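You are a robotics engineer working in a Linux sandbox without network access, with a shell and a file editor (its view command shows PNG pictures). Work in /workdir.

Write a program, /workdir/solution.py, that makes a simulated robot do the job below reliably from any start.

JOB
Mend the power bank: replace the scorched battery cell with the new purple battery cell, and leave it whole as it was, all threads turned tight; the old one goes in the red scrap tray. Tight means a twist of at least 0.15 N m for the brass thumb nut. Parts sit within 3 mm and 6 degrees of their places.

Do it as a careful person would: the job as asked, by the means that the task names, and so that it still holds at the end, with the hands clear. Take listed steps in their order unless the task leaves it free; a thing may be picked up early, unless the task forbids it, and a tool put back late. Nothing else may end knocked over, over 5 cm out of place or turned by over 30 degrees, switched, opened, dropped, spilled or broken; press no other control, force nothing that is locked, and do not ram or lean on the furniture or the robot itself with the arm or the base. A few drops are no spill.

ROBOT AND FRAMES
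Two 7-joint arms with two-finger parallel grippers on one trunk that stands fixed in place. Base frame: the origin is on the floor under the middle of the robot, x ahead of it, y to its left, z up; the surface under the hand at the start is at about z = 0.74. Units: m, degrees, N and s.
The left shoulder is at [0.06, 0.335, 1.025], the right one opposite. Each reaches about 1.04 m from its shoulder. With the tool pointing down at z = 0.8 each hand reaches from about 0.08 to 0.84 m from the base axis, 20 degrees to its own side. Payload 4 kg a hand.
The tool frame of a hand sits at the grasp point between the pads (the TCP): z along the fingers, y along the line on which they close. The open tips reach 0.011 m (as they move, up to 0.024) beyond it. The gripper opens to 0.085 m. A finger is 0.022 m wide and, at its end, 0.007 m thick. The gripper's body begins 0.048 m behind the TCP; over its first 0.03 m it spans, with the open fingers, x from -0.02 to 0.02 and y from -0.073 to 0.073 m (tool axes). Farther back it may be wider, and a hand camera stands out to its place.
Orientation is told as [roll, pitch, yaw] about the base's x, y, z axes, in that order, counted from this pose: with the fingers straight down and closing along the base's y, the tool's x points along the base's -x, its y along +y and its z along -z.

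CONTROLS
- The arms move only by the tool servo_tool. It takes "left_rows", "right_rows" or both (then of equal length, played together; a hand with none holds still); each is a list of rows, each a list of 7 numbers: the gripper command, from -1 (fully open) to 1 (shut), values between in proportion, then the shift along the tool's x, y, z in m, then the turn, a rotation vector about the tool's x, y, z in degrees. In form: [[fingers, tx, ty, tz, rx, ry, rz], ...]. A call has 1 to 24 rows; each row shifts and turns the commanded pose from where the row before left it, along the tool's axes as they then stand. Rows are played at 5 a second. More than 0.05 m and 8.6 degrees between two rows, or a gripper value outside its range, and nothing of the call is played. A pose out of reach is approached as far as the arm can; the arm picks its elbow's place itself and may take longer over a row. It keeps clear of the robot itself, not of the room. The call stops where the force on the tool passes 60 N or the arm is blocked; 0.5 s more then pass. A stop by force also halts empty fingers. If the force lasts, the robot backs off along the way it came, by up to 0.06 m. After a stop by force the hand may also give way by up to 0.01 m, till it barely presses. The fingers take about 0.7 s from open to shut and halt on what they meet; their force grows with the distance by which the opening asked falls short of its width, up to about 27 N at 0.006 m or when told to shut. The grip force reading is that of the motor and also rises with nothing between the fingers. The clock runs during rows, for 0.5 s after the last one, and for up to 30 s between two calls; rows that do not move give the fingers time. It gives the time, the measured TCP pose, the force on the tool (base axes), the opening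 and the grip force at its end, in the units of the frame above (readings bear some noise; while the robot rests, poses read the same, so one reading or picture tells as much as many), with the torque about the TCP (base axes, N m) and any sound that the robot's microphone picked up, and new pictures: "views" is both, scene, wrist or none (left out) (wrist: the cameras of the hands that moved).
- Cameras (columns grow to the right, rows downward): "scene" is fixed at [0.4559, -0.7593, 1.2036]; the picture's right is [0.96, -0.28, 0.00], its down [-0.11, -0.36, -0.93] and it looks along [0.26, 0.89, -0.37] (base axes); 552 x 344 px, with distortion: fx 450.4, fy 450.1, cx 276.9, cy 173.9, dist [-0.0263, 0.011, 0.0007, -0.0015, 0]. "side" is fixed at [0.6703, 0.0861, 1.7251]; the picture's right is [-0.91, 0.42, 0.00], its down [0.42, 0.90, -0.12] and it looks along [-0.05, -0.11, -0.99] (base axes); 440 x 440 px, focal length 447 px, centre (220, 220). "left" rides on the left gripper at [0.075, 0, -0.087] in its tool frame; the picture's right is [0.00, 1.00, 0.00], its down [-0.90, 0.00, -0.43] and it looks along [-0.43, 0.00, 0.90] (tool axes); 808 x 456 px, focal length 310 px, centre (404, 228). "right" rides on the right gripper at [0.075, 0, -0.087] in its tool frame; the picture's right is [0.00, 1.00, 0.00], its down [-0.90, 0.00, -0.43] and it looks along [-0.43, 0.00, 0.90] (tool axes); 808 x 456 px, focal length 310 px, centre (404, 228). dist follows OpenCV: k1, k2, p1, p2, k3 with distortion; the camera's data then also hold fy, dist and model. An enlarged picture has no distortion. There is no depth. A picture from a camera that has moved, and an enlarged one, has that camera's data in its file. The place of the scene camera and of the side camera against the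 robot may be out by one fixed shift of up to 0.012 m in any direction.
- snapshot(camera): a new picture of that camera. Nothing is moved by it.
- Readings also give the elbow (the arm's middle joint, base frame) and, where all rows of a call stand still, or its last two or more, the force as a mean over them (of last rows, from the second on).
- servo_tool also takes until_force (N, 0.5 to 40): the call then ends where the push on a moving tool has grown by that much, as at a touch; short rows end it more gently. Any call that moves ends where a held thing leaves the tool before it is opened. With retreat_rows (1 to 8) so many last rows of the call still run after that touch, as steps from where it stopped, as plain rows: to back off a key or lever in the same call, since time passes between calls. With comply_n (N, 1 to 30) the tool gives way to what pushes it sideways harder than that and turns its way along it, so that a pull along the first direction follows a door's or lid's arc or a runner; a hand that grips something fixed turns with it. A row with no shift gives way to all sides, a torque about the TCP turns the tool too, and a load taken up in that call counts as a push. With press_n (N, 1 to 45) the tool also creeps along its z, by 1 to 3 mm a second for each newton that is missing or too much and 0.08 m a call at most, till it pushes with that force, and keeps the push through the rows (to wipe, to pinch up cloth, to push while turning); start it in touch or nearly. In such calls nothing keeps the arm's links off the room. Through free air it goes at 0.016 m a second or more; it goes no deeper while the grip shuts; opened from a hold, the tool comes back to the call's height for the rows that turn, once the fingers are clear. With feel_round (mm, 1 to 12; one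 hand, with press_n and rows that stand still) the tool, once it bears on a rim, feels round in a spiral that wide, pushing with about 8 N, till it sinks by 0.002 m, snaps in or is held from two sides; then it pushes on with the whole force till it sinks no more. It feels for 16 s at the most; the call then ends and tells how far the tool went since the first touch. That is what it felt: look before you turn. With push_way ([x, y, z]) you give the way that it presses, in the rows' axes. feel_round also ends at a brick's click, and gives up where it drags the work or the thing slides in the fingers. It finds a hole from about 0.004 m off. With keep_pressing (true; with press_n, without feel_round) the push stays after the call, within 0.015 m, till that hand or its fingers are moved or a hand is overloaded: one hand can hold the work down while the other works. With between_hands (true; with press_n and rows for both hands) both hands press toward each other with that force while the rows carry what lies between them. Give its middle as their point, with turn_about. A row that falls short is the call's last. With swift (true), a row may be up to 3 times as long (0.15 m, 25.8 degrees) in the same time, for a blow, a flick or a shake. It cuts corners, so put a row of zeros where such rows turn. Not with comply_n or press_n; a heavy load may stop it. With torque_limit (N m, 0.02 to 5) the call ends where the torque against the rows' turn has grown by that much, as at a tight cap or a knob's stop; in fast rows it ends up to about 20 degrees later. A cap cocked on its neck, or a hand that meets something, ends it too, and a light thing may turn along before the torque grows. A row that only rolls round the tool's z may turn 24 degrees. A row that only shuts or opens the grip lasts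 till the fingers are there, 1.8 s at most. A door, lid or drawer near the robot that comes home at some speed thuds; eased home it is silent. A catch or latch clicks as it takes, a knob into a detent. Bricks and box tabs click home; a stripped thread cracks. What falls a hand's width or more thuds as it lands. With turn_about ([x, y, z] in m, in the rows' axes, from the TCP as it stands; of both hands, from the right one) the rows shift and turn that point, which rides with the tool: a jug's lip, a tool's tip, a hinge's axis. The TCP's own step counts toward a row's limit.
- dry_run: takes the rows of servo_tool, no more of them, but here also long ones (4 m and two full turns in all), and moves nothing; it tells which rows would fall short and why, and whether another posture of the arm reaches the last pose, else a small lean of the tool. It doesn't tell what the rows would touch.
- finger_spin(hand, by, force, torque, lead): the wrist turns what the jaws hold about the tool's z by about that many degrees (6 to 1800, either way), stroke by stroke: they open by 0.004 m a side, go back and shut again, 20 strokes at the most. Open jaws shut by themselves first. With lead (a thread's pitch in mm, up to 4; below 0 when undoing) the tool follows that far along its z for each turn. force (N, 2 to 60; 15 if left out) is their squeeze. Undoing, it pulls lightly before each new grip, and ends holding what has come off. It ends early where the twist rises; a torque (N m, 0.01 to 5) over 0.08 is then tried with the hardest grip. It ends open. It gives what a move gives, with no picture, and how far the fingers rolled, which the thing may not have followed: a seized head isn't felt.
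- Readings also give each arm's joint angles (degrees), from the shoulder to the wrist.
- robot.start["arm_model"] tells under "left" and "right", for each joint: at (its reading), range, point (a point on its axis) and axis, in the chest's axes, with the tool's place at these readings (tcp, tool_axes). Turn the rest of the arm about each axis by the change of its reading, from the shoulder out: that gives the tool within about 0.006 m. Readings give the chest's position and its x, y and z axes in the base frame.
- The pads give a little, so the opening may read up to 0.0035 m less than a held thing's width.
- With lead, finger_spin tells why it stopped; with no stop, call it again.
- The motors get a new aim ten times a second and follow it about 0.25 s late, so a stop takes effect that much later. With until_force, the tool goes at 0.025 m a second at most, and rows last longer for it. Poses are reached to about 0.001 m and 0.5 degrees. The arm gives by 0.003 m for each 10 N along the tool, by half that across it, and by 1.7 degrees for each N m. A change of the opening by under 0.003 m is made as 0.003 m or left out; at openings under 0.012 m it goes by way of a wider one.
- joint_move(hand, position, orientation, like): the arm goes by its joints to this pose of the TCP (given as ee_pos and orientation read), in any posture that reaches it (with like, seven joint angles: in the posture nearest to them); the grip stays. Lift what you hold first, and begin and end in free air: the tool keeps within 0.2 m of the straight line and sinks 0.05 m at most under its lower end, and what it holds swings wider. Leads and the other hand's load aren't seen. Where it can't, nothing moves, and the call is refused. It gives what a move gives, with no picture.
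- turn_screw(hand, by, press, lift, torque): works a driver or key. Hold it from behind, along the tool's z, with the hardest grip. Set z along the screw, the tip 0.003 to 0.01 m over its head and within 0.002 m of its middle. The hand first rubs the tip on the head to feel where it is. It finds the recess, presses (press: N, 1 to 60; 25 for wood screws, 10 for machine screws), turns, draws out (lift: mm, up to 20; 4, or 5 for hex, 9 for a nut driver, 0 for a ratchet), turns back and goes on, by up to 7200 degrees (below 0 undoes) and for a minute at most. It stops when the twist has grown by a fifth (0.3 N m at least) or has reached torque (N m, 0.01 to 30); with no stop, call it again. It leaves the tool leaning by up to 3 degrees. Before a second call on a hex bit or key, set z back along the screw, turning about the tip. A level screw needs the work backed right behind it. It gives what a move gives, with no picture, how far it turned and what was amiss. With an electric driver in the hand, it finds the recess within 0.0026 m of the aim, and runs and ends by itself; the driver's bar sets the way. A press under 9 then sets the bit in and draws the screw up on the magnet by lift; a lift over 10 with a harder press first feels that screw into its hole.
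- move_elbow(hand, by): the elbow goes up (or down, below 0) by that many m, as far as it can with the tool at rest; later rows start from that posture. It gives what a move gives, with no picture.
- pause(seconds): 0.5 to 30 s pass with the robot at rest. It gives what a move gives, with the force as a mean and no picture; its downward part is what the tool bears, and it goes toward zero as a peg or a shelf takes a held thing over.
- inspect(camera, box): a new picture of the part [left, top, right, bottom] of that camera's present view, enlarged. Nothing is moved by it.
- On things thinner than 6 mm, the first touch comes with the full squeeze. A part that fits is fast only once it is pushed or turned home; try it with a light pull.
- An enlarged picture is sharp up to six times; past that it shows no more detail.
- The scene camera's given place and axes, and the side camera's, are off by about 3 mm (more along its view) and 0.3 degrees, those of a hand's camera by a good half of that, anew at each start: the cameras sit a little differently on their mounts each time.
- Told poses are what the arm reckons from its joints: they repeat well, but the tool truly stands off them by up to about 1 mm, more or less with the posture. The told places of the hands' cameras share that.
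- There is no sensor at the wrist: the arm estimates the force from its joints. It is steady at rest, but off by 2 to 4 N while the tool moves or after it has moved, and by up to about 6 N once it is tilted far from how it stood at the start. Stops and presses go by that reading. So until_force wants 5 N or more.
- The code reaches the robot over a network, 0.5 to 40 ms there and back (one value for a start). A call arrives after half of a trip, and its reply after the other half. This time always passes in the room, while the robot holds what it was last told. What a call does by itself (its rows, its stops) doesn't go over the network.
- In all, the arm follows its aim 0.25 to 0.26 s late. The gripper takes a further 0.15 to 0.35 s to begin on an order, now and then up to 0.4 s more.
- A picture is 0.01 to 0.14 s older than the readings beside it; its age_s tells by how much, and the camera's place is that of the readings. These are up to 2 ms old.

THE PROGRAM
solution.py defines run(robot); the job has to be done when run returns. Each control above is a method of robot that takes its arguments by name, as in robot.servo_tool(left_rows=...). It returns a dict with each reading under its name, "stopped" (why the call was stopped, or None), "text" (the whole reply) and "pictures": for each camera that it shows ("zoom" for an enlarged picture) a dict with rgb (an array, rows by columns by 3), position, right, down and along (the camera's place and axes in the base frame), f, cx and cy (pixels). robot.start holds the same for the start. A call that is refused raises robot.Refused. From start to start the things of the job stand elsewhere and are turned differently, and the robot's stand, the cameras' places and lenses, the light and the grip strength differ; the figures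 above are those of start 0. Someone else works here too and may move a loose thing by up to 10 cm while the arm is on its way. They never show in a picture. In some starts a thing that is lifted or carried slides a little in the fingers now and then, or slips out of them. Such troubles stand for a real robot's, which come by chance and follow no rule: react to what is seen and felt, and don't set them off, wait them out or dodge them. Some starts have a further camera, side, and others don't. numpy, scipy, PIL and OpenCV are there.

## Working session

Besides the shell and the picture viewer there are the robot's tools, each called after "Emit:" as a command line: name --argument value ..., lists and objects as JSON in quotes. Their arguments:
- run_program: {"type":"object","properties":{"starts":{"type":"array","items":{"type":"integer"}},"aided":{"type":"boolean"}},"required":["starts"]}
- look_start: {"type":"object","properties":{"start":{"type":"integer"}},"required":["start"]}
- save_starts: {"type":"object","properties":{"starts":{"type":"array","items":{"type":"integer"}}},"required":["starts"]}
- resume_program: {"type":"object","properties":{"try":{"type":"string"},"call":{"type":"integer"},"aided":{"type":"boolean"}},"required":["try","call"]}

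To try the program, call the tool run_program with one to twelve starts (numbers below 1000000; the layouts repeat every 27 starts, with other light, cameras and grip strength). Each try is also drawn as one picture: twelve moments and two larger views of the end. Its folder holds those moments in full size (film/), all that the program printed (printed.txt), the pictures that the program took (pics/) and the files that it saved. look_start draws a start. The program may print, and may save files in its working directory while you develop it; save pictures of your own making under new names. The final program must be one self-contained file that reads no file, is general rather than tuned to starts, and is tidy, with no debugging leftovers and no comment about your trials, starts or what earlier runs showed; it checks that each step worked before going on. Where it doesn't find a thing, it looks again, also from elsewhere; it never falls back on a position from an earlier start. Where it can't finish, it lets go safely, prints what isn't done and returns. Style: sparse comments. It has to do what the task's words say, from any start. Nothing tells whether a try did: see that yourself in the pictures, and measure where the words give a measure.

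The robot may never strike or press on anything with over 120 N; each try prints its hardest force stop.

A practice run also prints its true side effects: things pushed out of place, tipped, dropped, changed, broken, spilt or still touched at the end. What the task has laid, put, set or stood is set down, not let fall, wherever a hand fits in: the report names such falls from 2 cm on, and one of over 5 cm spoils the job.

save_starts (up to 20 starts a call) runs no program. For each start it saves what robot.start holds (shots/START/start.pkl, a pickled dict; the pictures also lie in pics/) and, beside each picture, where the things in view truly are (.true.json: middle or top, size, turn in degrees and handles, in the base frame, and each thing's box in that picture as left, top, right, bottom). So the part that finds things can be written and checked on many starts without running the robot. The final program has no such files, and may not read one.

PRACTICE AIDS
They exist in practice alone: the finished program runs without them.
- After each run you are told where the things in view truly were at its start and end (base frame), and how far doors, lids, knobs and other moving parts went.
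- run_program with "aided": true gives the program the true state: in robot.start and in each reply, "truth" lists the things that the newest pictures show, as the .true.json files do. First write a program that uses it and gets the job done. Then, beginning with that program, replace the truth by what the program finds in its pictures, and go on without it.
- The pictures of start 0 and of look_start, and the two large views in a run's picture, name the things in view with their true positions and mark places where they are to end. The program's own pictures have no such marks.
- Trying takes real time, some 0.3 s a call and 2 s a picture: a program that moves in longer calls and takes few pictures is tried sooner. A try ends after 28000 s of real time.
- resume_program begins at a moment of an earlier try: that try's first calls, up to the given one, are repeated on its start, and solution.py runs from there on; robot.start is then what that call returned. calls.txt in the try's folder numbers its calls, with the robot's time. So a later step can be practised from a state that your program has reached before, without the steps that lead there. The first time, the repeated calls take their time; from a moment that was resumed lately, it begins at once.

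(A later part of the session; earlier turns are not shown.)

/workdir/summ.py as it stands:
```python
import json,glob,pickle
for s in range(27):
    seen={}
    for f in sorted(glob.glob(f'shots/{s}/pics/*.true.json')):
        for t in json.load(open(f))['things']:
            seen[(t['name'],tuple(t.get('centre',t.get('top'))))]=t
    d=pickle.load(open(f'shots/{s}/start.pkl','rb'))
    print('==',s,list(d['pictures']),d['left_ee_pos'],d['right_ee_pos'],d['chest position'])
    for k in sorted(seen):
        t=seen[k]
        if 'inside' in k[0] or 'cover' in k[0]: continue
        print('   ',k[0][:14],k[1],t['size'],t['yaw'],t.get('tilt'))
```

View /tmp/m_a.png

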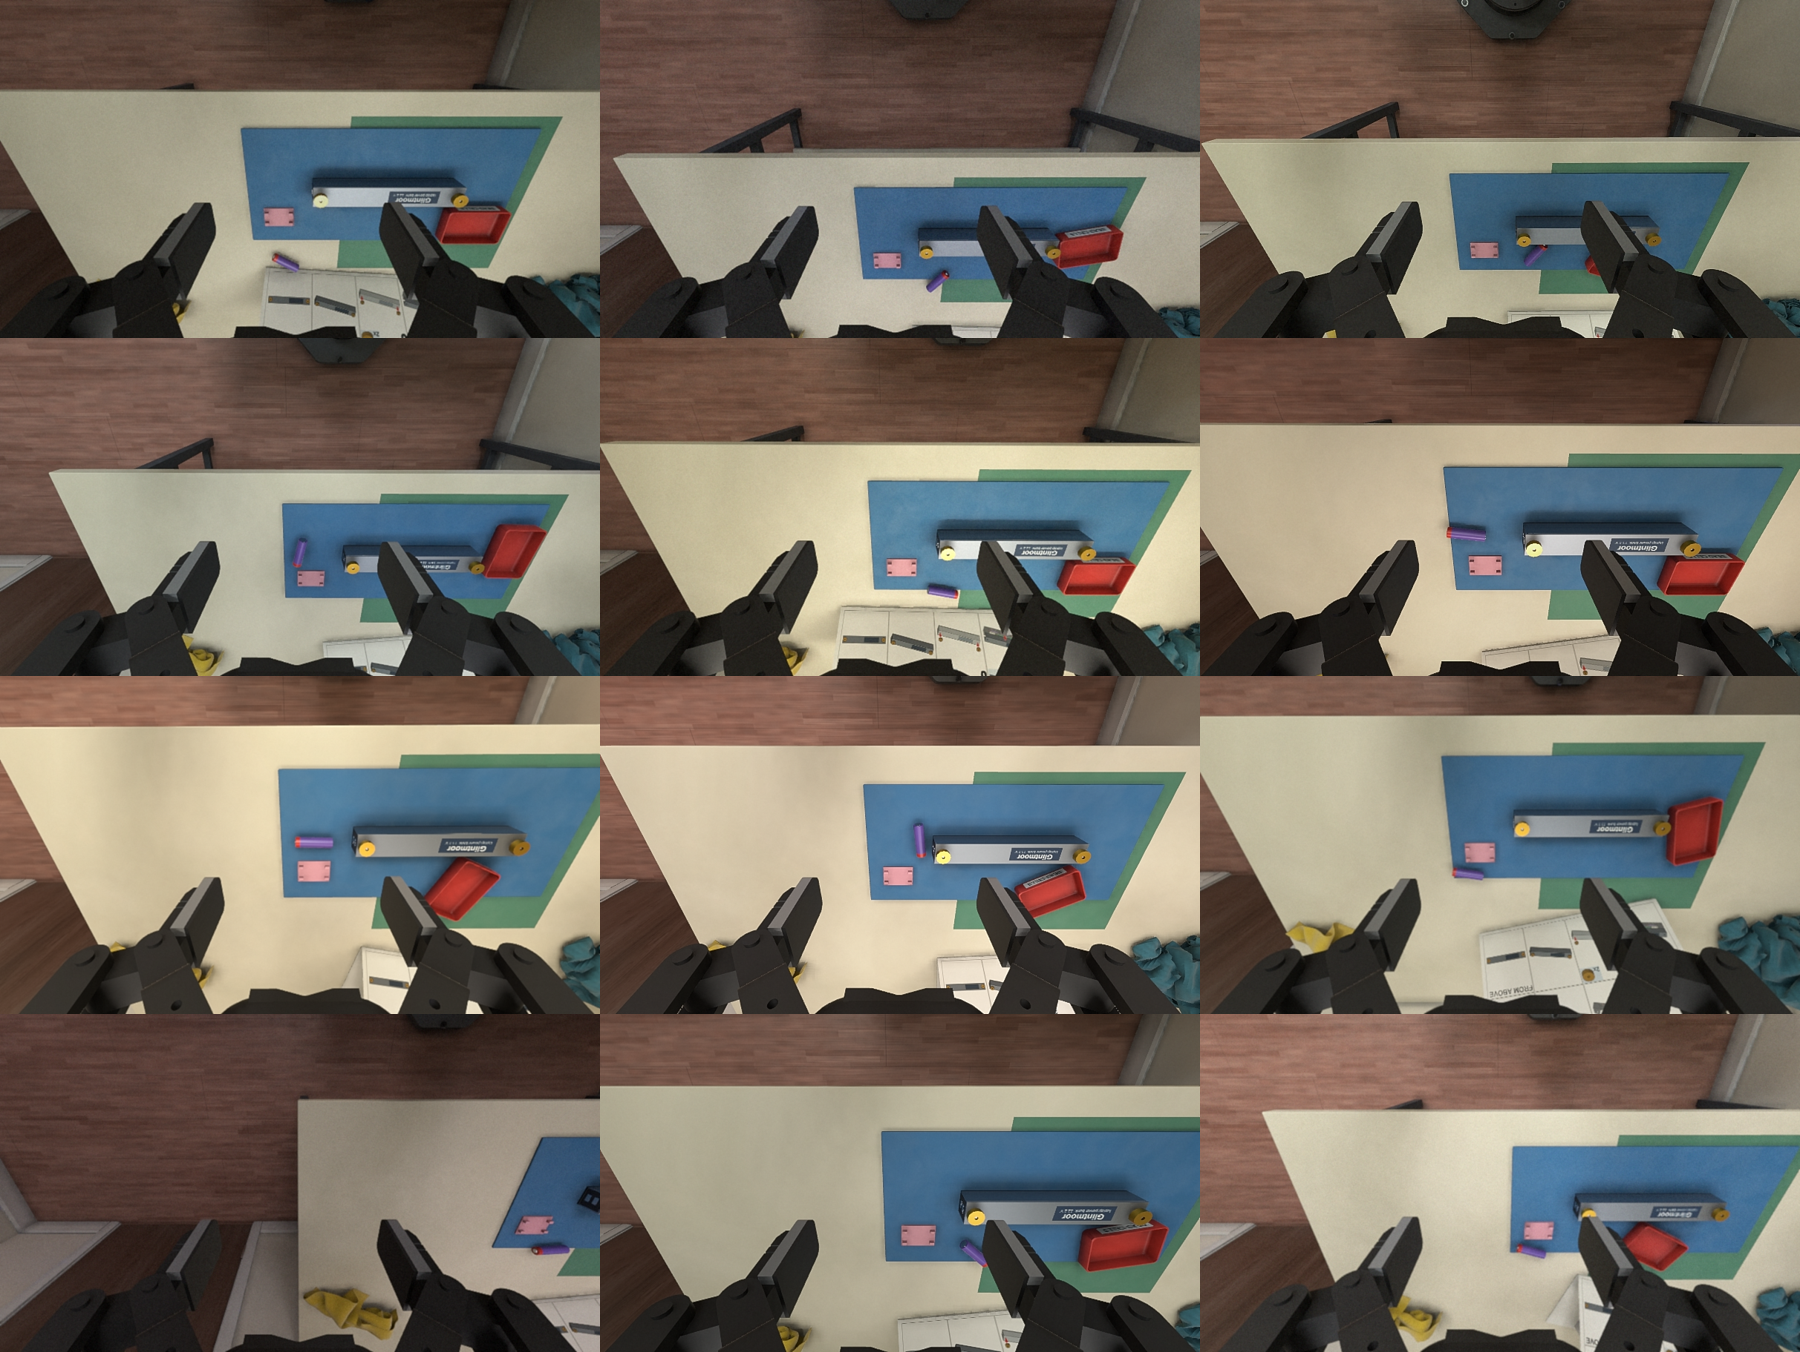

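View /tmp/m_b.png

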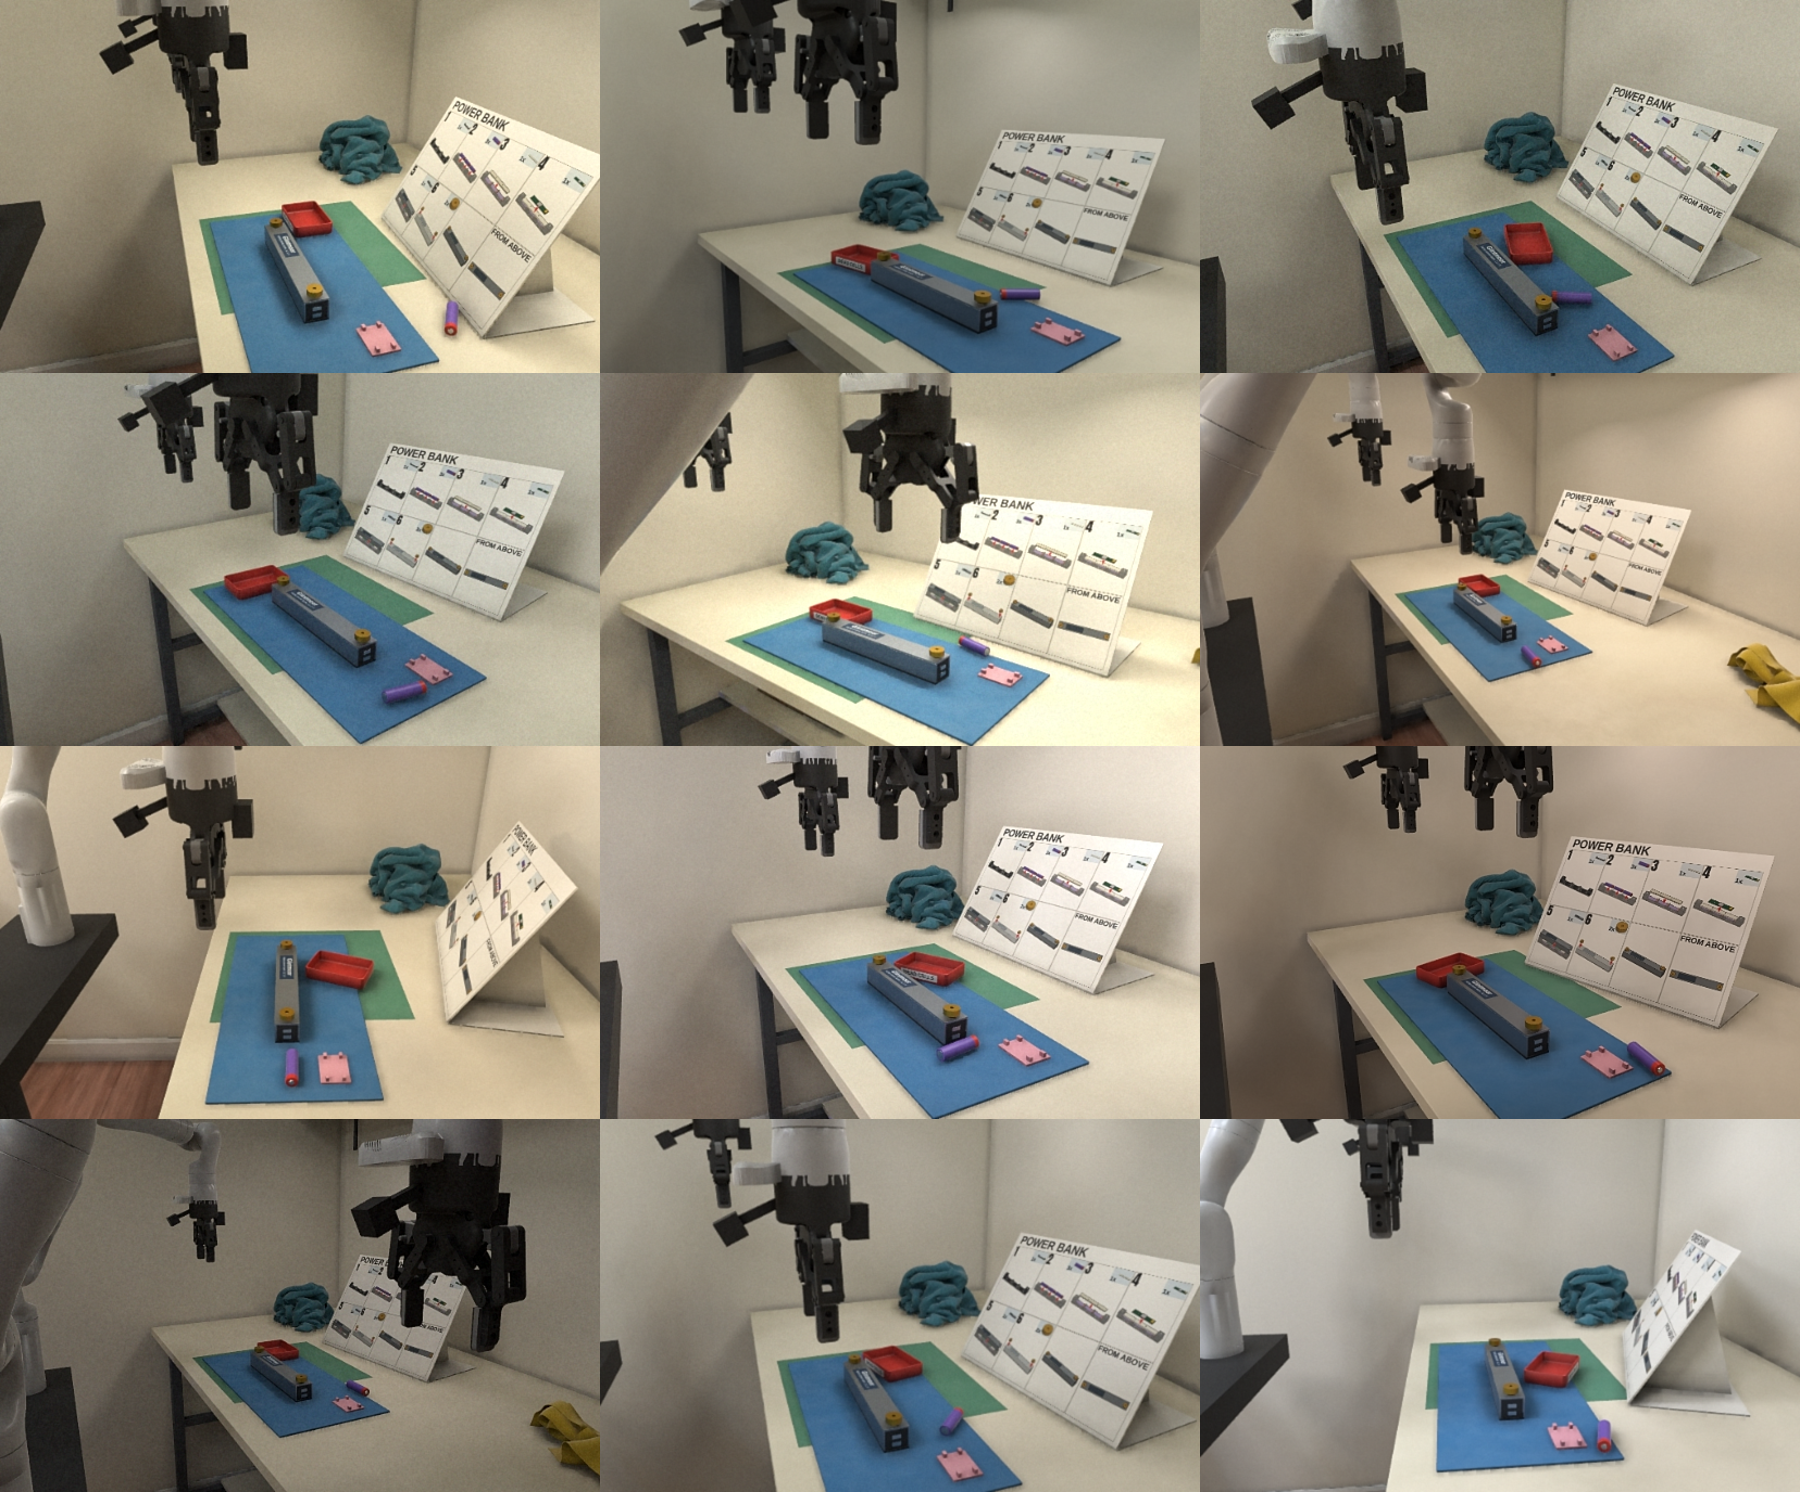

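```bash
cd /workdir; python3 summ.py | tail -n +131 | grep -v -e 'blue work' -e 'brass'
```

```text
    purple battery (0.738, -0.186, 0.754) [0.064, 0.018, 0.018] 154.0 0
    red scrap tray (0.627, 0.121, 0.758) [0.12, 0.08, 0.026] 17.0 0
== 17 ['scene', 'right', 'left', 'side'] [0.4433, 0.1207, 1.0635] [0.4455, -0.311, 1.0861] [0.0001, 0.0001, 1.0247]
    cell cradle (0.675, -0.29, 0.75) [0.06, 0.044, 0.011] -90.0 0
    power bank (0.605, -0.09, 0.77) [0.268, 0.04, 0.049] -90.0 0
    purple battery (0.732, -0.278, 0.754) [0.064, 0.018, 0.018] 26.0 45
    red scrap tray (0.708, -0.05, 0.758) [0.12, 0.08, 0.026] 61.0 0
== 18 ['scene', 'right', 'left', 'side'] [0.4835, 0.2466, 1.0434] [0.4438, -0.1207, 1.0976] [0.0, 0.0001, 1.0248]
    cell cradle (0.625, -0.14, 0.75) [0.06, 0.044, 0.011] -90.0 0
    power bank (0.555, 0.06, 0.77) [0.268, 0.04, 0.049] -90.0 0
    purple battery (0.625, -0.067, 0.754) [0.064, 0.018, 0.018] 33.0 0
    red scrap tray (0.637, 0.25, 0.758) [0.12, 0.08, 0.026] -90.0 0
== 19 ['scene', 'right', 'left', 'side'] [0.5205, 0.1577, 1.0273] [0.4917, -0.3536, 1.0159] [0.0001, -0.0001, 1.0249]
    cell cradle (0.725, -0.29, 0.75) [0.06, 0.044, 0.011] -90.0 0
    power bank (0.655, -0.09, 0.77) [0.268, 0.04, 0.049] -90.0 0
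    purple battery (0.696, -0.327, 0.754) [0.064, 0.018, 0.018] -16.0 0
    red scrap tray (0.761, 0.024, 0.758) [0.12, 0.08, 0.026] -122.0 0
== 20 ['scene', 'right', 'left', 'side'] [0.4501, 0.3052, 1.0808] [0.4443, -0.119, 1.0885] [0.0, -0.0001, 1.0249]
    cell cradle (0.625, -0.09, 0.75) [0.06, 0.044, 0.011] -90.0 0
    power bank (0.555, 0.11, 0.77) [0.268, 0.04, 0.049] -90.0 0
    purple battery (0.676, -0.101, 0.754) [0.064, 0.018, 0.018] 127.0 0
    red scrap tray (0.57, 0.312, 0.758) [0.12, 0.08, 0.026] 2.0 0
== 21 ['scene', 'right', 'left', 'side'] [0.4321, 0.1569, 1.0884] [0.493, -0.2293, 1.0625] [0.0002, -0.0, 1.0248]
    cell cradle (0.675, -0.24, 0.75) [0.06, 0.044, 0.011] -90.0 0
    power bank (0.605, -0.04, 0.77) [0.268, 0.04, 0.049] -90.0 0
    purple battery (0.608, -0.24, 0.754) [0.064, 0.018, 0.018] -70.0 0
    red scrap tray (0.687, 0.15, 0.758) [0.12, 0.08, 0.026] -90.0 0
== 22 ['scene', 'right', 'left', 'side'] [0.4104, 0.207, 1.0904] [0.4873, -0.24, 1.0098] [0.0001, 0.0001, 1.0247]
    cell cradle (0.725, -0.24, 0.75) [0.06, 0.044, 0.011] -90.0 0
    power bank (0.655, -0.04, 0.77) [0.268, 0.04, 0.049] -90.0 0
    purple battery (0.837, -0.147, 0.749) [0.064, 0.018, 0.018] 78.0 0
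== 23 ['scene', 'right', 'left', 'side'] [0.4721, 0.2695, 1.0437] [0.5311, -0.1151, 0.998] [0.0002, -0.0001, 1.0247]
    cell cradle (0.725, -0.14, 0.75) [0.06, 0.044, 0.011] -90.0 0
    power bank (0.655, 0.06, 0.77) [0.268, 0.04, 0.049] -90.0 0
    purple battery (0.79, -0.18, 0.754) [0.064, 0.018, 0.018] 6.0 0
    red scrap tray (0.57, 0.181, 0.758) [0.12, 0.08, 0.026] 84.0 0
== 24 ['scene', 'right', 'left', 'side'] [0.5214, 0.1525, 1.0355] [0.4826, -0.25, 0.9903] [-0.0, -0.0, 1.0247]
    cell cradle (0.775, -0.24, 0.75) [0.06, 0.044, 0.011] -90.0 0
    power bank (0.705, -0.04, 0.77) [0.268, 0.04, 0.049] -90.0 0
    purple battery (0.693, -0.207, 0.754) [0.064, 0.018, 0.018] 161.0 0
    red scrap tray (0.711, 0.179, 0.758) [0.12, 0.08, 0.026] 52.0 0
== 25 ['scene', 'right', 'left', 'side'] [0.443, 0.1255, 1.0915] [0.4647, -0.2822, 1.0109] [-0.0, -0.0001, 1.0248]
    cell cradle (0.675, -0.29, 0.75) [0.06, 0.044, 0.011] -90.0 0
    power bank (0.605, -0.09, 0.77) [0.268, 0.04, 0.049] -90.0 0
    purple battery (0.725, -0.237, 0.754) [0.064, 0.018, 0.018] -70.0 0
    red scrap tray (0.687, 0.1, 0.758) [0.12, 0.08, 0.026] -90.0 0
== 26 ['scene', 'right', 'left', 'side'] [0.4376, 0.1421, 1.0626] [0.4657, -0.2801, 1.0305] [0.0001, -0.0, 1.0247]
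    cell cradle (0.625, -0.24, 0.75) [0.06, 0.044, 0.011] -90.0 0
    power bank (0.555, -0.04, 0.77) [0.268, 0.04, 0.049] -90.0 0
    purple battery (0.705, -0.258, 0.752) [0.064, 0.018, 0.018] 24.0 6
    red scrap tray (0.637, 0.15, 0.758) [0.12, 0.08, 0.026] -90.0 0
```

```bash
cd /workdir; cat > lib0.py <<'E'
import numpy as np, cv2, json, pickle
from scipy.spatial.transform import Rotation as Rot
R0=np.diag([-1.,1,-1])
def ori(roll=0,pitch=0,yaw=0): return Rot.from_euler('xyz',[roll,pitch,yaw],degrees=True).as_matrix()@R0
class Arm:
    def __init__(s,robot,name):
        s.r=robot;s.n=name;s.g=-1.;s.take(robot.start)
    def take(s,rep):
        s.rep=rep
        s.p=np.array(rep[s.n+'_ee_pos']);s.R=ori(*rep[s.n+'_orientation'])
        s.gap=rep[s.n+'_finger_gap'];s.F=np.array(rep[s.n+'_force'])
        return rep
    def rows(s,p,R,step,rs=8):
        rv=Rot.from_matrix(s.R.T@R).as_rotvec()
        n=max(1,int(np.ceil(max(np.linalg.norm(p-s.p)/step,np.degrees(np.linalg.norm(rv))/rs))))
        out=[];Rc=s.R
        for i in range(n):
            out.append([s.g,*(Rc.T@((p-s.p)/n)),*np.degrees(rv/n)])
            Rc=Rc@Rot.from_rotvec(rv/n).as_matrix()
        return [[float(x) for x in r] for r in out]
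    def go(s,p,R=None,step=0.04,**kw):
        p=np.array(p,float);R=s.R if R is None else R
        rows=s.rows(p,R,step)
        for i in range(0,len(rows),24):
            rep=s.take(s.r.servo_tool(**{s.n+'_rows':rows[i:i+24]},**kw))
            if rep['stopped']: print('stopped',rep['stopped']);break
        return rep
    def grip(s,g,n=1):
        s.g=g
        return s.take(s.r.servo_tool(**{s.n+'_rows':[[g,0,0,0,0,0,0]]*n}))
    def width(s,w): return s.grip(float(np.clip(1-2*w/0.085,-1,1)))
def show(rep,n=None):
    print(' | '.join(l for l in rep['text'].split('\n') if not any(k in l for k in('chest','elbow')) and (n is None or not l.startswith('left' if n=='right' else 'right'))))
E
cat > e1.py <<'E'
def run(robot):
    print(robot.start.get('truth'))
    R=Arm(robot,'right');L=Arm(robot,'left')
    L.go([0.45,0.4,1.05])
    show(R.go([0.68,0,1.05],ori(0,-25,0)))
    rep=robot.snapshot(camera='right')
    print(rep.keys())
    for box in ([200,0,404,228],[404,0,608,228],[200,200,404,400],[404,200,608,400]):
        robot.inspect(camera='right',box=box)
    show(R.go([0.68,-0.04,0.9],ori(0,0,0)))
    robot.snapshot(camera='right')
    show(R.go([0.655,-0.161,0.84],ori(0,0,0)))
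    robot.snapshot(camera='right')
    robot.inspect(camera='right',box=[330,150,480,300])
E
cat lib0.py e1.py > solution.py
```

```text
(no output)
```

Emit:
run_program --starts '[0]' --aided true

```text
start 0: the program ran to its end; ended at 7 s after 12 calls; force stops 0; side effects: none; picture: runs/003_start0/film.png
truly, at the start (base frame, m): power bank cover middle [0.655, -0.04, 0.766], turned -90.0 degrees; purple battery cell middle [0.851, -0.23, 0.749], turned -125.0 degrees; brass thumb nut middle [0.655, 0.081, 0.79], turned -90.0 degrees; brass thumb nut middle [0.655, -0.161, 0.79], turned -90.0 degrees; red scrap tray inside top [0.737, 0.15, 0.749], turned -90.0 degrees; power bank middle [0.655, -0.04, 0.77], turned -90.0 degrees; cell cradle middle [0.725, -0.24, 0.75], turned -90.0 degrees; blue work mat middle [0.665, -0.04, 0.742], turned -90.0 degrees; red scrap tray middle [0.737, 0.15, 0.758], turned -90.0 degrees
truly, at the end (base frame, m): power bank cover middle [0.655, -0.04, 0.766], turned -90.0 degrees; purple battery cell middle [0.851, -0.23, 0.749], turned -125.0 degrees; brass thumb nut middle [0.655, 0.081, 0.79], turned -90.0 degrees; brass thumb nut middle [0.655, -0.161, 0.79], turned -90.0 degrees; red scrap tray inside top [0.737, 0.15, 0.749], turned -90.0 degrees; cell cradle middle [0.725, -0.24, 0.75], turned -90.0 degrees; power bank middle [0.655, -0.04, 0.77], turned -90.0 degrees; blue work mat middle [0.665, -0.04, 0.742], turned -90.0 degrees; power bank leaflet middle [0.986, -0.075, 0.873], turned -95.0 degrees; red scrap tray middle [0.737, 0.15, 0.758], turned -90.0 degrees
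.07], 'yaw': -90.0}, {'name': 'power bank', 'centre': [0.655, -0.04, 0.77], 'size': [0.268, 0.04, 0.049], 'yaw': -90.0, 'tilt': 0, 'foot_top_z': [0.745, 0.794]}, {'name': 'cell cradle', 'centre': [0.725, -0.24, 0.75], 'size': [0.06, 0.044, 0.011], 'yaw': -90.0, 'tilt': 0, 'foot_top_z': [0.745, 0.756]}, {'name': 'blue work mat', 'centre': [0.665, -0.04, 0.742], 'size': [0.52, 0.25, 0.005], 'yaw': -90.0, 'tilt': 0, 'foot_top_z': [0.74, 0.745]}, {'name': 'red scrap tray', 'centre': [0.737, 0.15, 0.758], 'size': [0.12, 0.08, 0.026], 'yaw': -90.0, 'tilt': 0, 'foot_top_z': [0.745, 0.771]}]
time: 4.7 | left_ee_pos: [0.4502, 0.3992, 1.0492] | left_orientation: [-0.1, 0.0, 0.0] | left_force: [-2.1, 1.3, 1.8] | left_wrist_torque: [-0.2, -0.3, 0.01] | left_finger_gap: 0.0852 | left_grasp_force: 0.0 | left_joint angles: [-47.1, 19.0, -50.3, 90.3, 14.8, 77.7, 175.2] | right_ee_pos: [0.679, 0.0001, 1.0489] | right_orientation: [-0.1, -24.7, 0.0] | right_force: [-0.5, -1.5, 1.4] | right_wrist_torque: [0.48, 0.07, -0.08] | right_finger_gap: 0.0852 | right_grasp_force: 0.1 | right_joint angles: [19.9, 45.5, -37.3, 50.0, 44.4, 74.6, 130.0] | right joints allow a turn about the tool's z of: [330.0, -50.0]
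dict_keys(['stopped', 'text', 'taken', 'truth', 'pictures'])
time: 6.1 | left_ee_pos: [0.45, 0.3991, 1.0493] | left_orientation: [-0.1, 0.0, 0.0] | left_force: [-1.5, 1.1, 1.6] | left_wrist_torque: [-0.04, -0.08, -0.03] | left_finger_gap: 0.0852 | left_grasp_force: 0.0 | left_joint angles: [-47.1, 19.0, -50.3, 90.3, 14.8, 77.7, 175.1] | right_ee_pos: [0.6812, -0.0393, 0.9025] | right_orientation: [0.4, -0.4, 0.0] | right_force: [-0.6, 0.8, 1.4] | right_wrist_torque: [0.13, -0.33, -0.13] | right_finger_gap: 0.0852 | right_grasp_force: 0.3 | right_joint angles: [16.7, 65.1, -39.3, 30.3, 34.9, 90.0, 144.7] | right joints allow a turn about the tool's z of: [330.0, -30.0]
time: 7.4 | left_ee_pos: [0.4503, 0.3992, 1.0491] | left_orientation: [-0.1, 0.0, 0.0] | left_force: [-1.0, 0.8, 2.0] | left_wrist_torque: [0.03, -0.04, -0.08] | left_finger_gap: 0.0852 | left_grasp_force: 0.1 | left_joint angles: [-47.1, 19.0, -50.3, 90.3, 14.8, 77.7, 175.2] | right_ee_pos: [0.6548, -0.162, 0.8399] | right_orientation: [-0.2, 0.1, 0.0] | right_force: [-0.5, 0.4, -0.7] | right_wrist_torque: [0.17, -0.09, -0.06] | right_finger_gap: 0.0852 | right_grasp_force: 0.0 | right_joint angles: [-1.1, 59.0, -41.4, 61.2, 36.8, 71.8, 143.5] | right joints allow a turn about the tool's z of: [360.0, -40.0]
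```

```bash
cd /workdir; ls -R runs/003_start0; cat runs/003_start0/calls.txt; cat runs/003_start0/printed.txt | cut -c1-300
```

```text
runs/003_start0:
calls.txt
film
film.png
pics
printed.txt
solution.py

runs/003_start0/film:
00_0s.png
01_0s.png
02_0s.png
03_6s.png
04_6s.png
05_6s.png
06_6s.png
07_6s.png
08_6s.png
09_7s.png
10_7s.png
11_7s.png

runs/003_start0/pics:
000_left.json
000_left.png
000_right.json
000_right.png
000_scene.json
000_scene.png
000_side.json
000_side.png
003_right.json
003_right.png
004_zoom.json
004_zoom.png
005_zoom.json
005_zoom.png
006_zoom.json
006_zoom.png
007_zoom.json
007_zoom.png
010_right.json
010_right.png
012_right.json
012_right.png
013_zoom.json
013_zoom.png
1 2.6 s servo_tool
2 4.7 s servo_tool
3 4.7 s snapshot
4 4.7 s inspect
5 4.7 s inspect
6 4.8 s inspect
7 4.8 s inspect
8 6.1 s servo_tool
9 6.1 s snapshot
10 7.4 s servo_tool
11 7.5 s snapshot
12 7.5 s inspect
[{'name': 'power bank cover', 'centre': [0.655, -0.04, 0.766], 'size': [0.268, 0.04, 0.035], 'yaw': -90.0, 'tilt': 0, 'foot_top_z': [0.749, 0.784]}, {'name': 'purple battery cell', 'centre': [0.851, -0.23, 0.749], 'size': [0.064, 0.018, 0.018], 'yaw': -125.0, 'tilt': 80, 'foot_top_z': [0.739, 0.76]}
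time: 4.7 | left_ee_pos: [0.4502, 0.3992, 1.0492] | left_orientation: [-0.1, 0.0, 0.0] | left_force: [-2.1, 1.3, 1.8] | left_wrist_torque: [-0.2, -0.3, 0.01] | left_finger_gap: 0.0852 | left_grasp_force: 0.0 | left_joint angles: [-47.1, 19.0, -50.3, 90.3, 14.8, 77.7, 175.2] | right_ee_pos: [0.679, 0
dict_keys(['stopped', 'text', 'taken', 'truth', 'pictures'])
time: 6.1 | left_ee_pos: [0.45, 0.3991, 1.0493] | left_orientation: [-0.1, 0.0, 0.0] | left_force: [-1.5, 1.1, 1.6] | left_wrist_torque: [-0.04, -0.08, -0.03] | left_finger_gap: 0.0852 | left_grasp_force: 0.0 | left_joint angles: [-47.1, 19.0, -50.3, 90.3, 14.8, 77.7, 175.1] | right_ee_pos: [0.6812,
time: 7.4 | left_ee_pos: [0.4503, 0.3992, 1.0491] | left_orientation: [-0.1, 0.0, 0.0] | left_force: [-1.0, 0.8, 2.0] | left_wrist_torque: [0.03, -0.04, -0.08] | left_finger_gap: 0.0852 | left_grasp_force: 0.1 | left_joint angles: [-47.1, 19.0, -50.3, 90.3, 14.8, 77.7, 175.2] | right_ee_pos: [0.6548
```

View /workdir/runs/003_start0/pics/003_right.png

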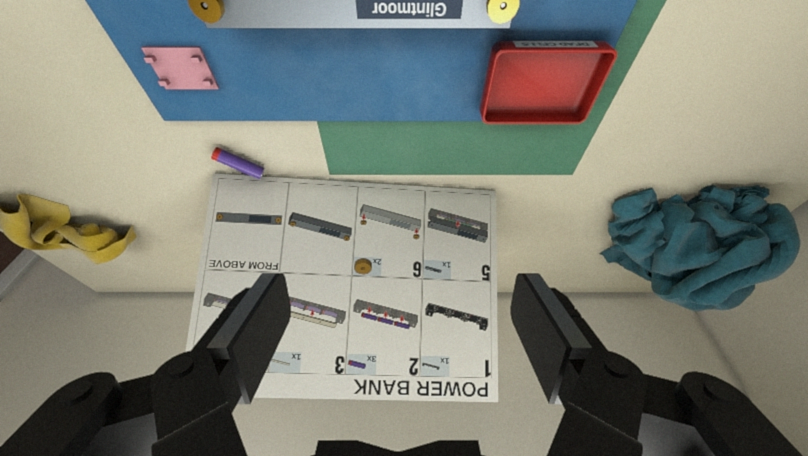

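View /workdir/runs/003_start0/pics/012_right.png

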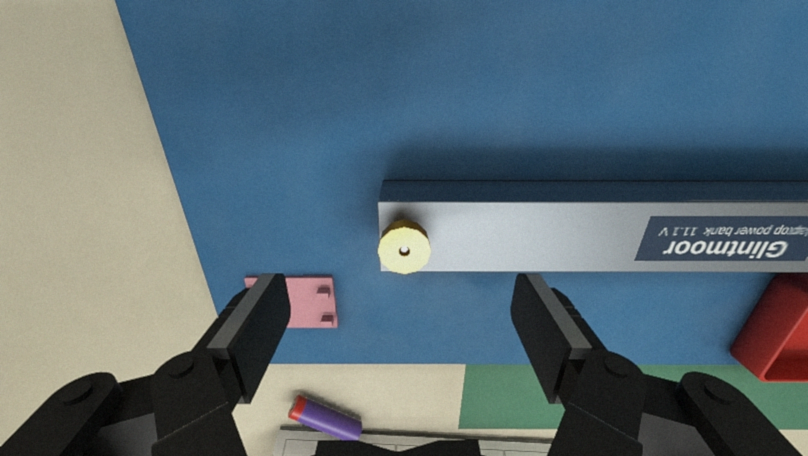

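View /workdir/runs/003_start0/pics/013_zoom.png

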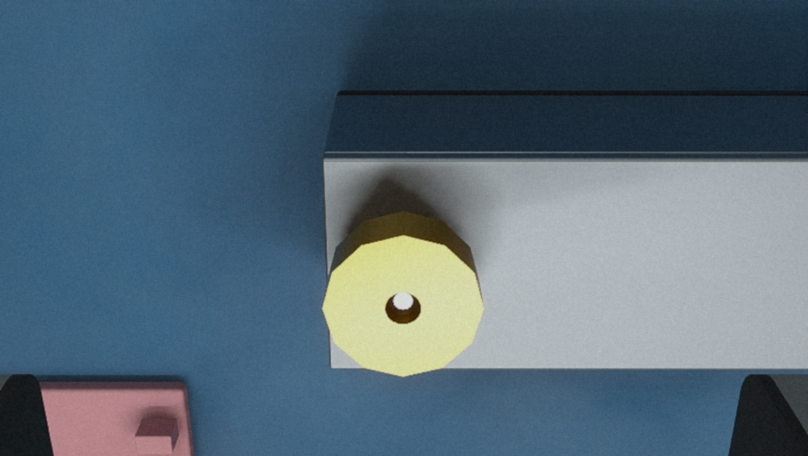

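```bash
cd /workdir; cat > e1.py <<'E'
def run(robot):
    R=Arm(robot,'right');L=Arm(robot,'left')
    L.go([0.45,0.4,1.05])
    R.go([0.68,-0.04,1.05],ori(0,-45,0))
    for y in (0.02,-0.15):
      for z,x in ((1.03,0.86),(0.93,0.80)):
        show(R.go([x,y,z],ori(0,-25,0)))
        rep=robot.snapshot(camera='right')
        robot.inspect(camera='right',box=[254,100,554,270])
E
cat lib0.py e1.py > solution.py
```

```text
(no output)
```

Emit:
run_program --starts '[0]' --aided true

```text
start 0: the program ran to its end; ended at 11 s after 14 calls; force stops 0; side effects: none; picture: runs/004_start0/film.png
truly, at the start (base frame, m): power bank cover middle [0.655, -0.04, 0.766], turned -90.0 degrees; purple battery cell middle [0.851, -0.23, 0.749], turned -125.0 degrees; brass thumb nut middle [0.655, 0.081, 0.79], turned -90.0 degrees; brass thumb nut middle [0.655, -0.161, 0.79], turned -90.0 degrees; red scrap tray inside top [0.737, 0.15, 0.749], turned -90.0 degrees; power bank middle [0.655, -0.04, 0.77], turned -90.0 degrees; cell cradle middle [0.725, -0.24, 0.75], turned -90.0 degrees; blue work mat middle [0.665, -0.04, 0.742], turned -90.0 degrees; red scrap tray middle [0.737, 0.15, 0.758], turned -90.0 degrees
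truly, at the end (base frame, m): power bank cover middle [0.655, -0.04, 0.766], turned -90.0 degrees; purple battery cell middle [0.851, -0.23, 0.749], turned -125.0 degrees; brass thumb nut middle [0.655, 0.081, 0.79], turned -90.0 degrees; brass thumb nut middle [0.655, -0.161, 0.79], turned -90.0 degrees; red scrap tray inside top [0.737, 0.15, 0.749], turned -90.0 degrees; cell cradle middle [0.725, -0.24, 0.75], turned -90.0 degrees; power bank leaflet middle [0.986, -0.075, 0.873], turned -95.0 degrees; power bank middle [0.655, -0.04, 0.77], turned -90.0 degrees; blue work mat middle [0.665, -0.04, 0.742], turned -90.0 degrees; red scrap tray middle [0.737, 0.15, 0.758], turned -90.0 degrees
8, 77.7, 175.1] | right_ee_pos: [0.8119, 0.0044, 1.035] | right_orientation: [0.1, -30.9, 0.2] | right_force: [0.2, -0.7, 0.8] | right_wrist_torque: [0.3, -0.09, -0.13] | right_finger_gap: 0.0852 | right_grasp_force: 0.1 | right_joint angles: [27.9, 66.5, -35.3, 5.8, 49.5, 81.9, 150.3] | right hand out of reach, approached as far as the arm can: row 4 (row 4: joint 4 at its end (1 is at the shoulder); short by 0.013 m and 1.0 degrees) | right joints allow a turn about the tool's z of: [320.0, -20.0]
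time: 8.0 | left_ee_pos: [0.4503, 0.3991, 1.0492] | left_orientation: [-0.1, 0.0, 0.0] | left_force: [-0.2, 0.2, 2.6] | left_wrist_torque: [0.03, 0.09, 0.06] | left_finger_gap: 0.0852 | left_grasp_force: 0.1 | left_joint angles: [-47.1, 19.0, -50.3, 90.3, 14.8, 77.7, 175.2] | right_ee_pos: [0.7993, 0.0208, 0.9304] | right_orientation: [0.2, -24.8, -0.2] | right_force: [1.1, -1.2, 1.7] | right_wrist_torque: [0.29, 0.09, -0.22] | right_finger_gap: 0.0852 | right_grasp_force: 0.1 | right_joint angles: [25.9, 70.1, -35.0, 16.0, 47.1, 76.3, 143.8] | right joints allow a turn about the tool's z of: [320.0, -30.0]
time: 9.5 | left_ee_pos: [0.4504, 0.399, 1.0492] | left_orientation: [-0.1, 0.0, 0.0] | left_force: [-0.8, 0.7, 3.1] | left_wrist_torque: [-0.09, -0.02, 0.0] | left_finger_gap: 0.0852 | left_grasp_force: 0.1 | left_joint angles: [-47.1, 19.0, -50.3, 90.3, 14.8, 77.7, 175.1] | right_ee_pos: [0.842, -0.1033, 1.0012] | right_orientation: [0.2, -25.3, 0.0] | right_force: [-0.6, 0.0, 0.1] | right_wrist_torque: [0.11, 0.02, -0.11] | right_finger_gap: 0.0852 | right_grasp_force: 0.1 | right_joint angles: [18.1, 68.7, -36.0, 4.3, 43.7, 84.1, 160.2] | right hand out of reach, approached as far as the arm can: row 5 (row 5: joint 4 at its end (1 is at the shoulder); short by 0.023 m and 0.0 degrees) | right joints allow a turn about the tool's z of: [330.0, -10.0]
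time: 11.2 | left_ee_pos: [0.4503, 0.3992, 1.0491] | left_orientation: [-0.1, 0.0, 0.0] | left_force: [-0.7, 1.6, 2.8] | left_wrist_torque: [-0.16, -0.09, 0.07] | left_finger_gap: 0.0852 | left_grasp_force: 0.1 | left_joint angles: [-47.1, 19.1, -50.3, 90.3, 14.8, 77.7, 175.1] | right_ee_pos: [0.7997, -0.1498, 0.9315] | right_orientation: [0.1, -25.1, 0.0] | right_force: [1.4, 1.9, 1.2] | right_wrist_torque: [0.0, 0.16, -0.31] | right_finger_gap: 0.0852 | right_grasp_force: 0.2 | right_joint angles: [4.2, 55.5, -33.6, 51.4, 42.1, 58.3, 144.4] | right joints allow a turn about the tool's z of: [360.0, -30.0]
```

```bash
cd /workdir; ls runs/004_start0/pics; python3 -c "
from PIL import Image
import glob
fs=sorted(glob.glob('runs/004_start0/pics/*_right.png'))[1:]
M=Image.new('RGB',(1616,912))
for i,f in enumerate(fs): M.paste(Image.open(f).rotate(180),((i%2)*808,(i//2)*456))
M.save('/tmp/m.png')"
```

```text
000_left.json
000_left.png
000_right.json
000_right.png
000_scene.json
000_scene.png
000_side.json
000_side.png
005_right.json
005_right.png
006_zoom.json
006_zoom.png
008_right.json
008_right.png
009_zoom.json
009_zoom.png
011_right.json
011_right.png
012_zoom.json
012_zoom.png
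014_right.json
014_right.png
015_zoom.json
015_zoom.png
```

View /tmp/m.png

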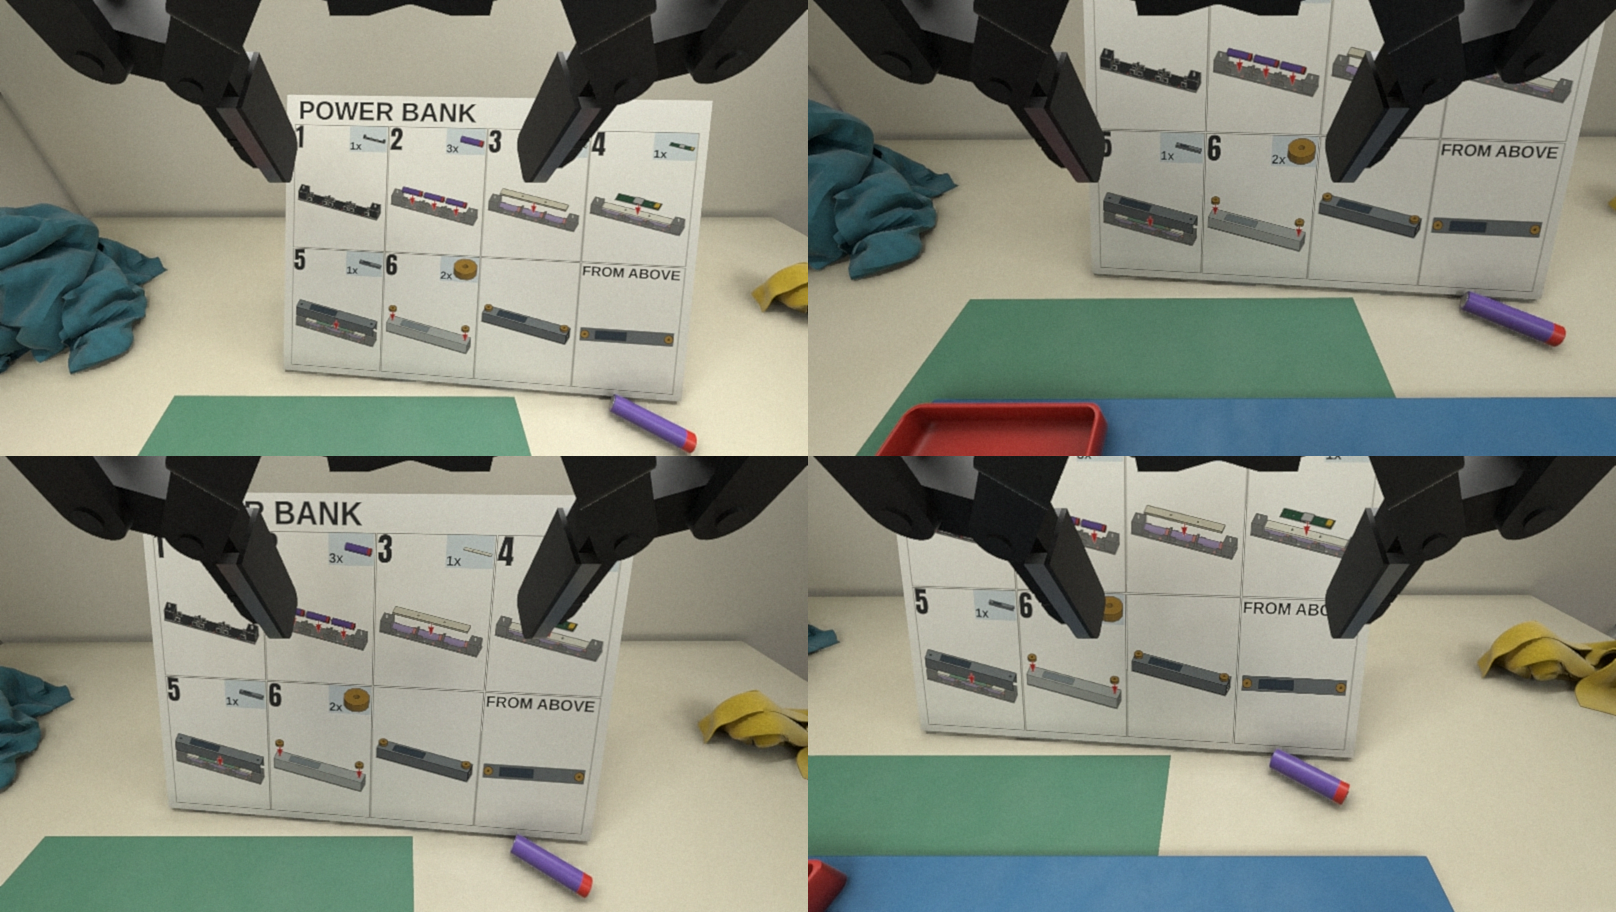

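```bash
cd /workdir; cat > e1.py <<'E'
def run(robot):
    R=Arm(robot,'right');L=Arm(robot,'left')
    L.go([0.45,0.4,1.05])
    R.go([0.68,-0.04,1.05],ori(0,-45,0))
    R.go([0.8119, 0.0044, 1.035],ori(0,-31,0))
    for b in ([286,180,386,240],[386,180,486,240],[486,180,586,240],[586,180,686,240],[286,290,386,350]):
        robot.inspect(camera='right',box=[808-b[2],456-b[3],808-b[0],456-b[1]])
    R.go([0.655,-0.161,0.9],ori())
    R.width(0.045)
    R.go([0.655,-0.161,0.82],ori())
    robot.snapshot(camera='right')
    show(R.go([0.655,-0.161,0.807],ori()),'right')
    show(R.width(0.02),'right')
    robot.snapshot(camera='right')
    robot.snapshot(camera='scene')
E
cat lib0.py e1.py > solution.py
```

```text
(no output)
```

Emit:
run_program --starts '[0]' --aided true

```text
start 0: the program ran to its end; ended at 13 s after 16 calls; force stops 0; side effects: pb lid is still touched; pb nut b is still touched; picture: runs/005_start0/film.png
truly, at the start (base frame, m): power bank cover middle [0.655, -0.04, 0.766], turned -90.0 degrees; purple battery cell middle [0.851, -0.23, 0.749], turned -125.0 degrees; brass thumb nut middle [0.655, 0.081, 0.79], turned -90.0 degrees; brass thumb nut middle [0.655, -0.161, 0.79], turned -90.0 degrees; red scrap tray inside top [0.737, 0.15, 0.749], turned -90.0 degrees; power bank middle [0.655, -0.04, 0.77], turned -90.0 degrees; cell cradle middle [0.725, -0.24, 0.75], turned -90.0 degrees; blue work mat middle [0.665, -0.04, 0.742], turned -90.0 degrees; red scrap tray middle [0.737, 0.15, 0.758], turned -90.0 degrees
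truly, at the end (base frame, m): power bank cover middle [0.655, -0.04, 0.766], turned -90.0 degrees; purple battery cell middle [0.851, -0.23, 0.749], turned -125.0 degrees; brass thumb nut middle [0.655, 0.081, 0.79], turned -90.0 degrees; brass thumb nut middle [0.655, -0.161, 0.79], turned -90.0 degrees; red scrap tray inside top [0.737, 0.15, 0.749], turned -90.0 degrees; cell cradle middle [0.725, -0.24, 0.75], turned -90.0 degrees; power bank middle [0.655, -0.04, 0.77], turned -90.0 degrees; blue work mat middle [0.665, -0.04, 0.742], turned -90.0 degrees; red scrap tray middle [0.737, 0.15, 0.758], turned -90.0 degrees; power bank leaflet middle [0.986, -0.075, 0.873], turned -95.0 degrees
time: 11.8 | right_ee_pos: [0.6549, -0.1606, 0.8071] | right_orientation: [0.1, -0.1, -0.2] | right_force: [0.0, 0.0, -0.1] | right_wrist_torque: [0.11, -0.09, -0.02] | right_finger_gap: 0.0452 | right_grasp_force: 0.0 | right_joint angles: [-1.7, 61.6, -42.1, 63.2, 39.3, 68.2, 141.4] | right joints allow a turn about the tool's z of: [360.0, -40.0]
time: 13.3 | right_ee_pos: [0.655, -0.1604, 0.8079] | right_orientation: [-0.2, 0.0, -0.2] | right_force: [-0.6, -2.2, 2.5] | right_mean force: [-0.18, -0.92, 1.09] | right_wrist_torque: [0.46, -0.14, -0.01] | right_finger_gap: 0.0248 | right_grasp_force: 17.5 | right_joint angles: [-1.4, 61.6, -42.0, 62.9, 39.3, 68.6, 141.4] | right joints allow a turn about the tool's z of: [360.0, -40.0]
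```

```bash
cd /workdir; cat > mont.py <<'E'
import sys,glob
from PIL import Image, ImageDraw
# usage: mont.py out cols width files...
out,cols,w=sys.argv[1],int(sys.argv[2]),int(sys.argv[3]); fs=sys.argv[4:]
ims=[Image.open(f).convert('RGB') for f in fs]
import os
if os.environ.get('ROT'): ims=[i.rotate(180) for i in ims]
ims=[i.resize((w,int(i.size[1]*w/i.size[0])),Image.LANCZOS) for i in ims]
h=max(i.size[1] for i in ims)
M=Image.new('RGB',(w*cols,h*((len(ims)+cols-1)//cols)))
for k,(i,f) in enumerate(zip(ims,fs)):
    ImageDraw.Draw(i).text((3,3),f.split('/')[-1] if len(set(x.rsplit('/',1)[0] for x in fs))==1 else f[-36:],fill=(255,255,0))
    M.paste(i,((k%cols)*w,(k//cols)*h))
M.save(out)
E
ls runs/005_start0/pics; ROT=1 python3 mont.py /tmp/m.png 2 760 runs/005_start0/pics/*zoom.png; python3 mont.py /tmp/m2.png 2 760 runs/005_start0/pics/01*.png
```

```text
000_left.json
000_left.png
000_right.json
000_right.png
000_scene.json
000_scene.png
000_side.json
000_side.png
005_zoom.json
005_zoom.png
006_zoom.json
006_zoom.png
007_zoom.json
007_zoom.png
008_zoom.json
008_zoom.png
009_zoom.json
009_zoom.png
013_right.json
013_right.png
017_right.json
017_right.png
018_scene.json
018_scene.png
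```

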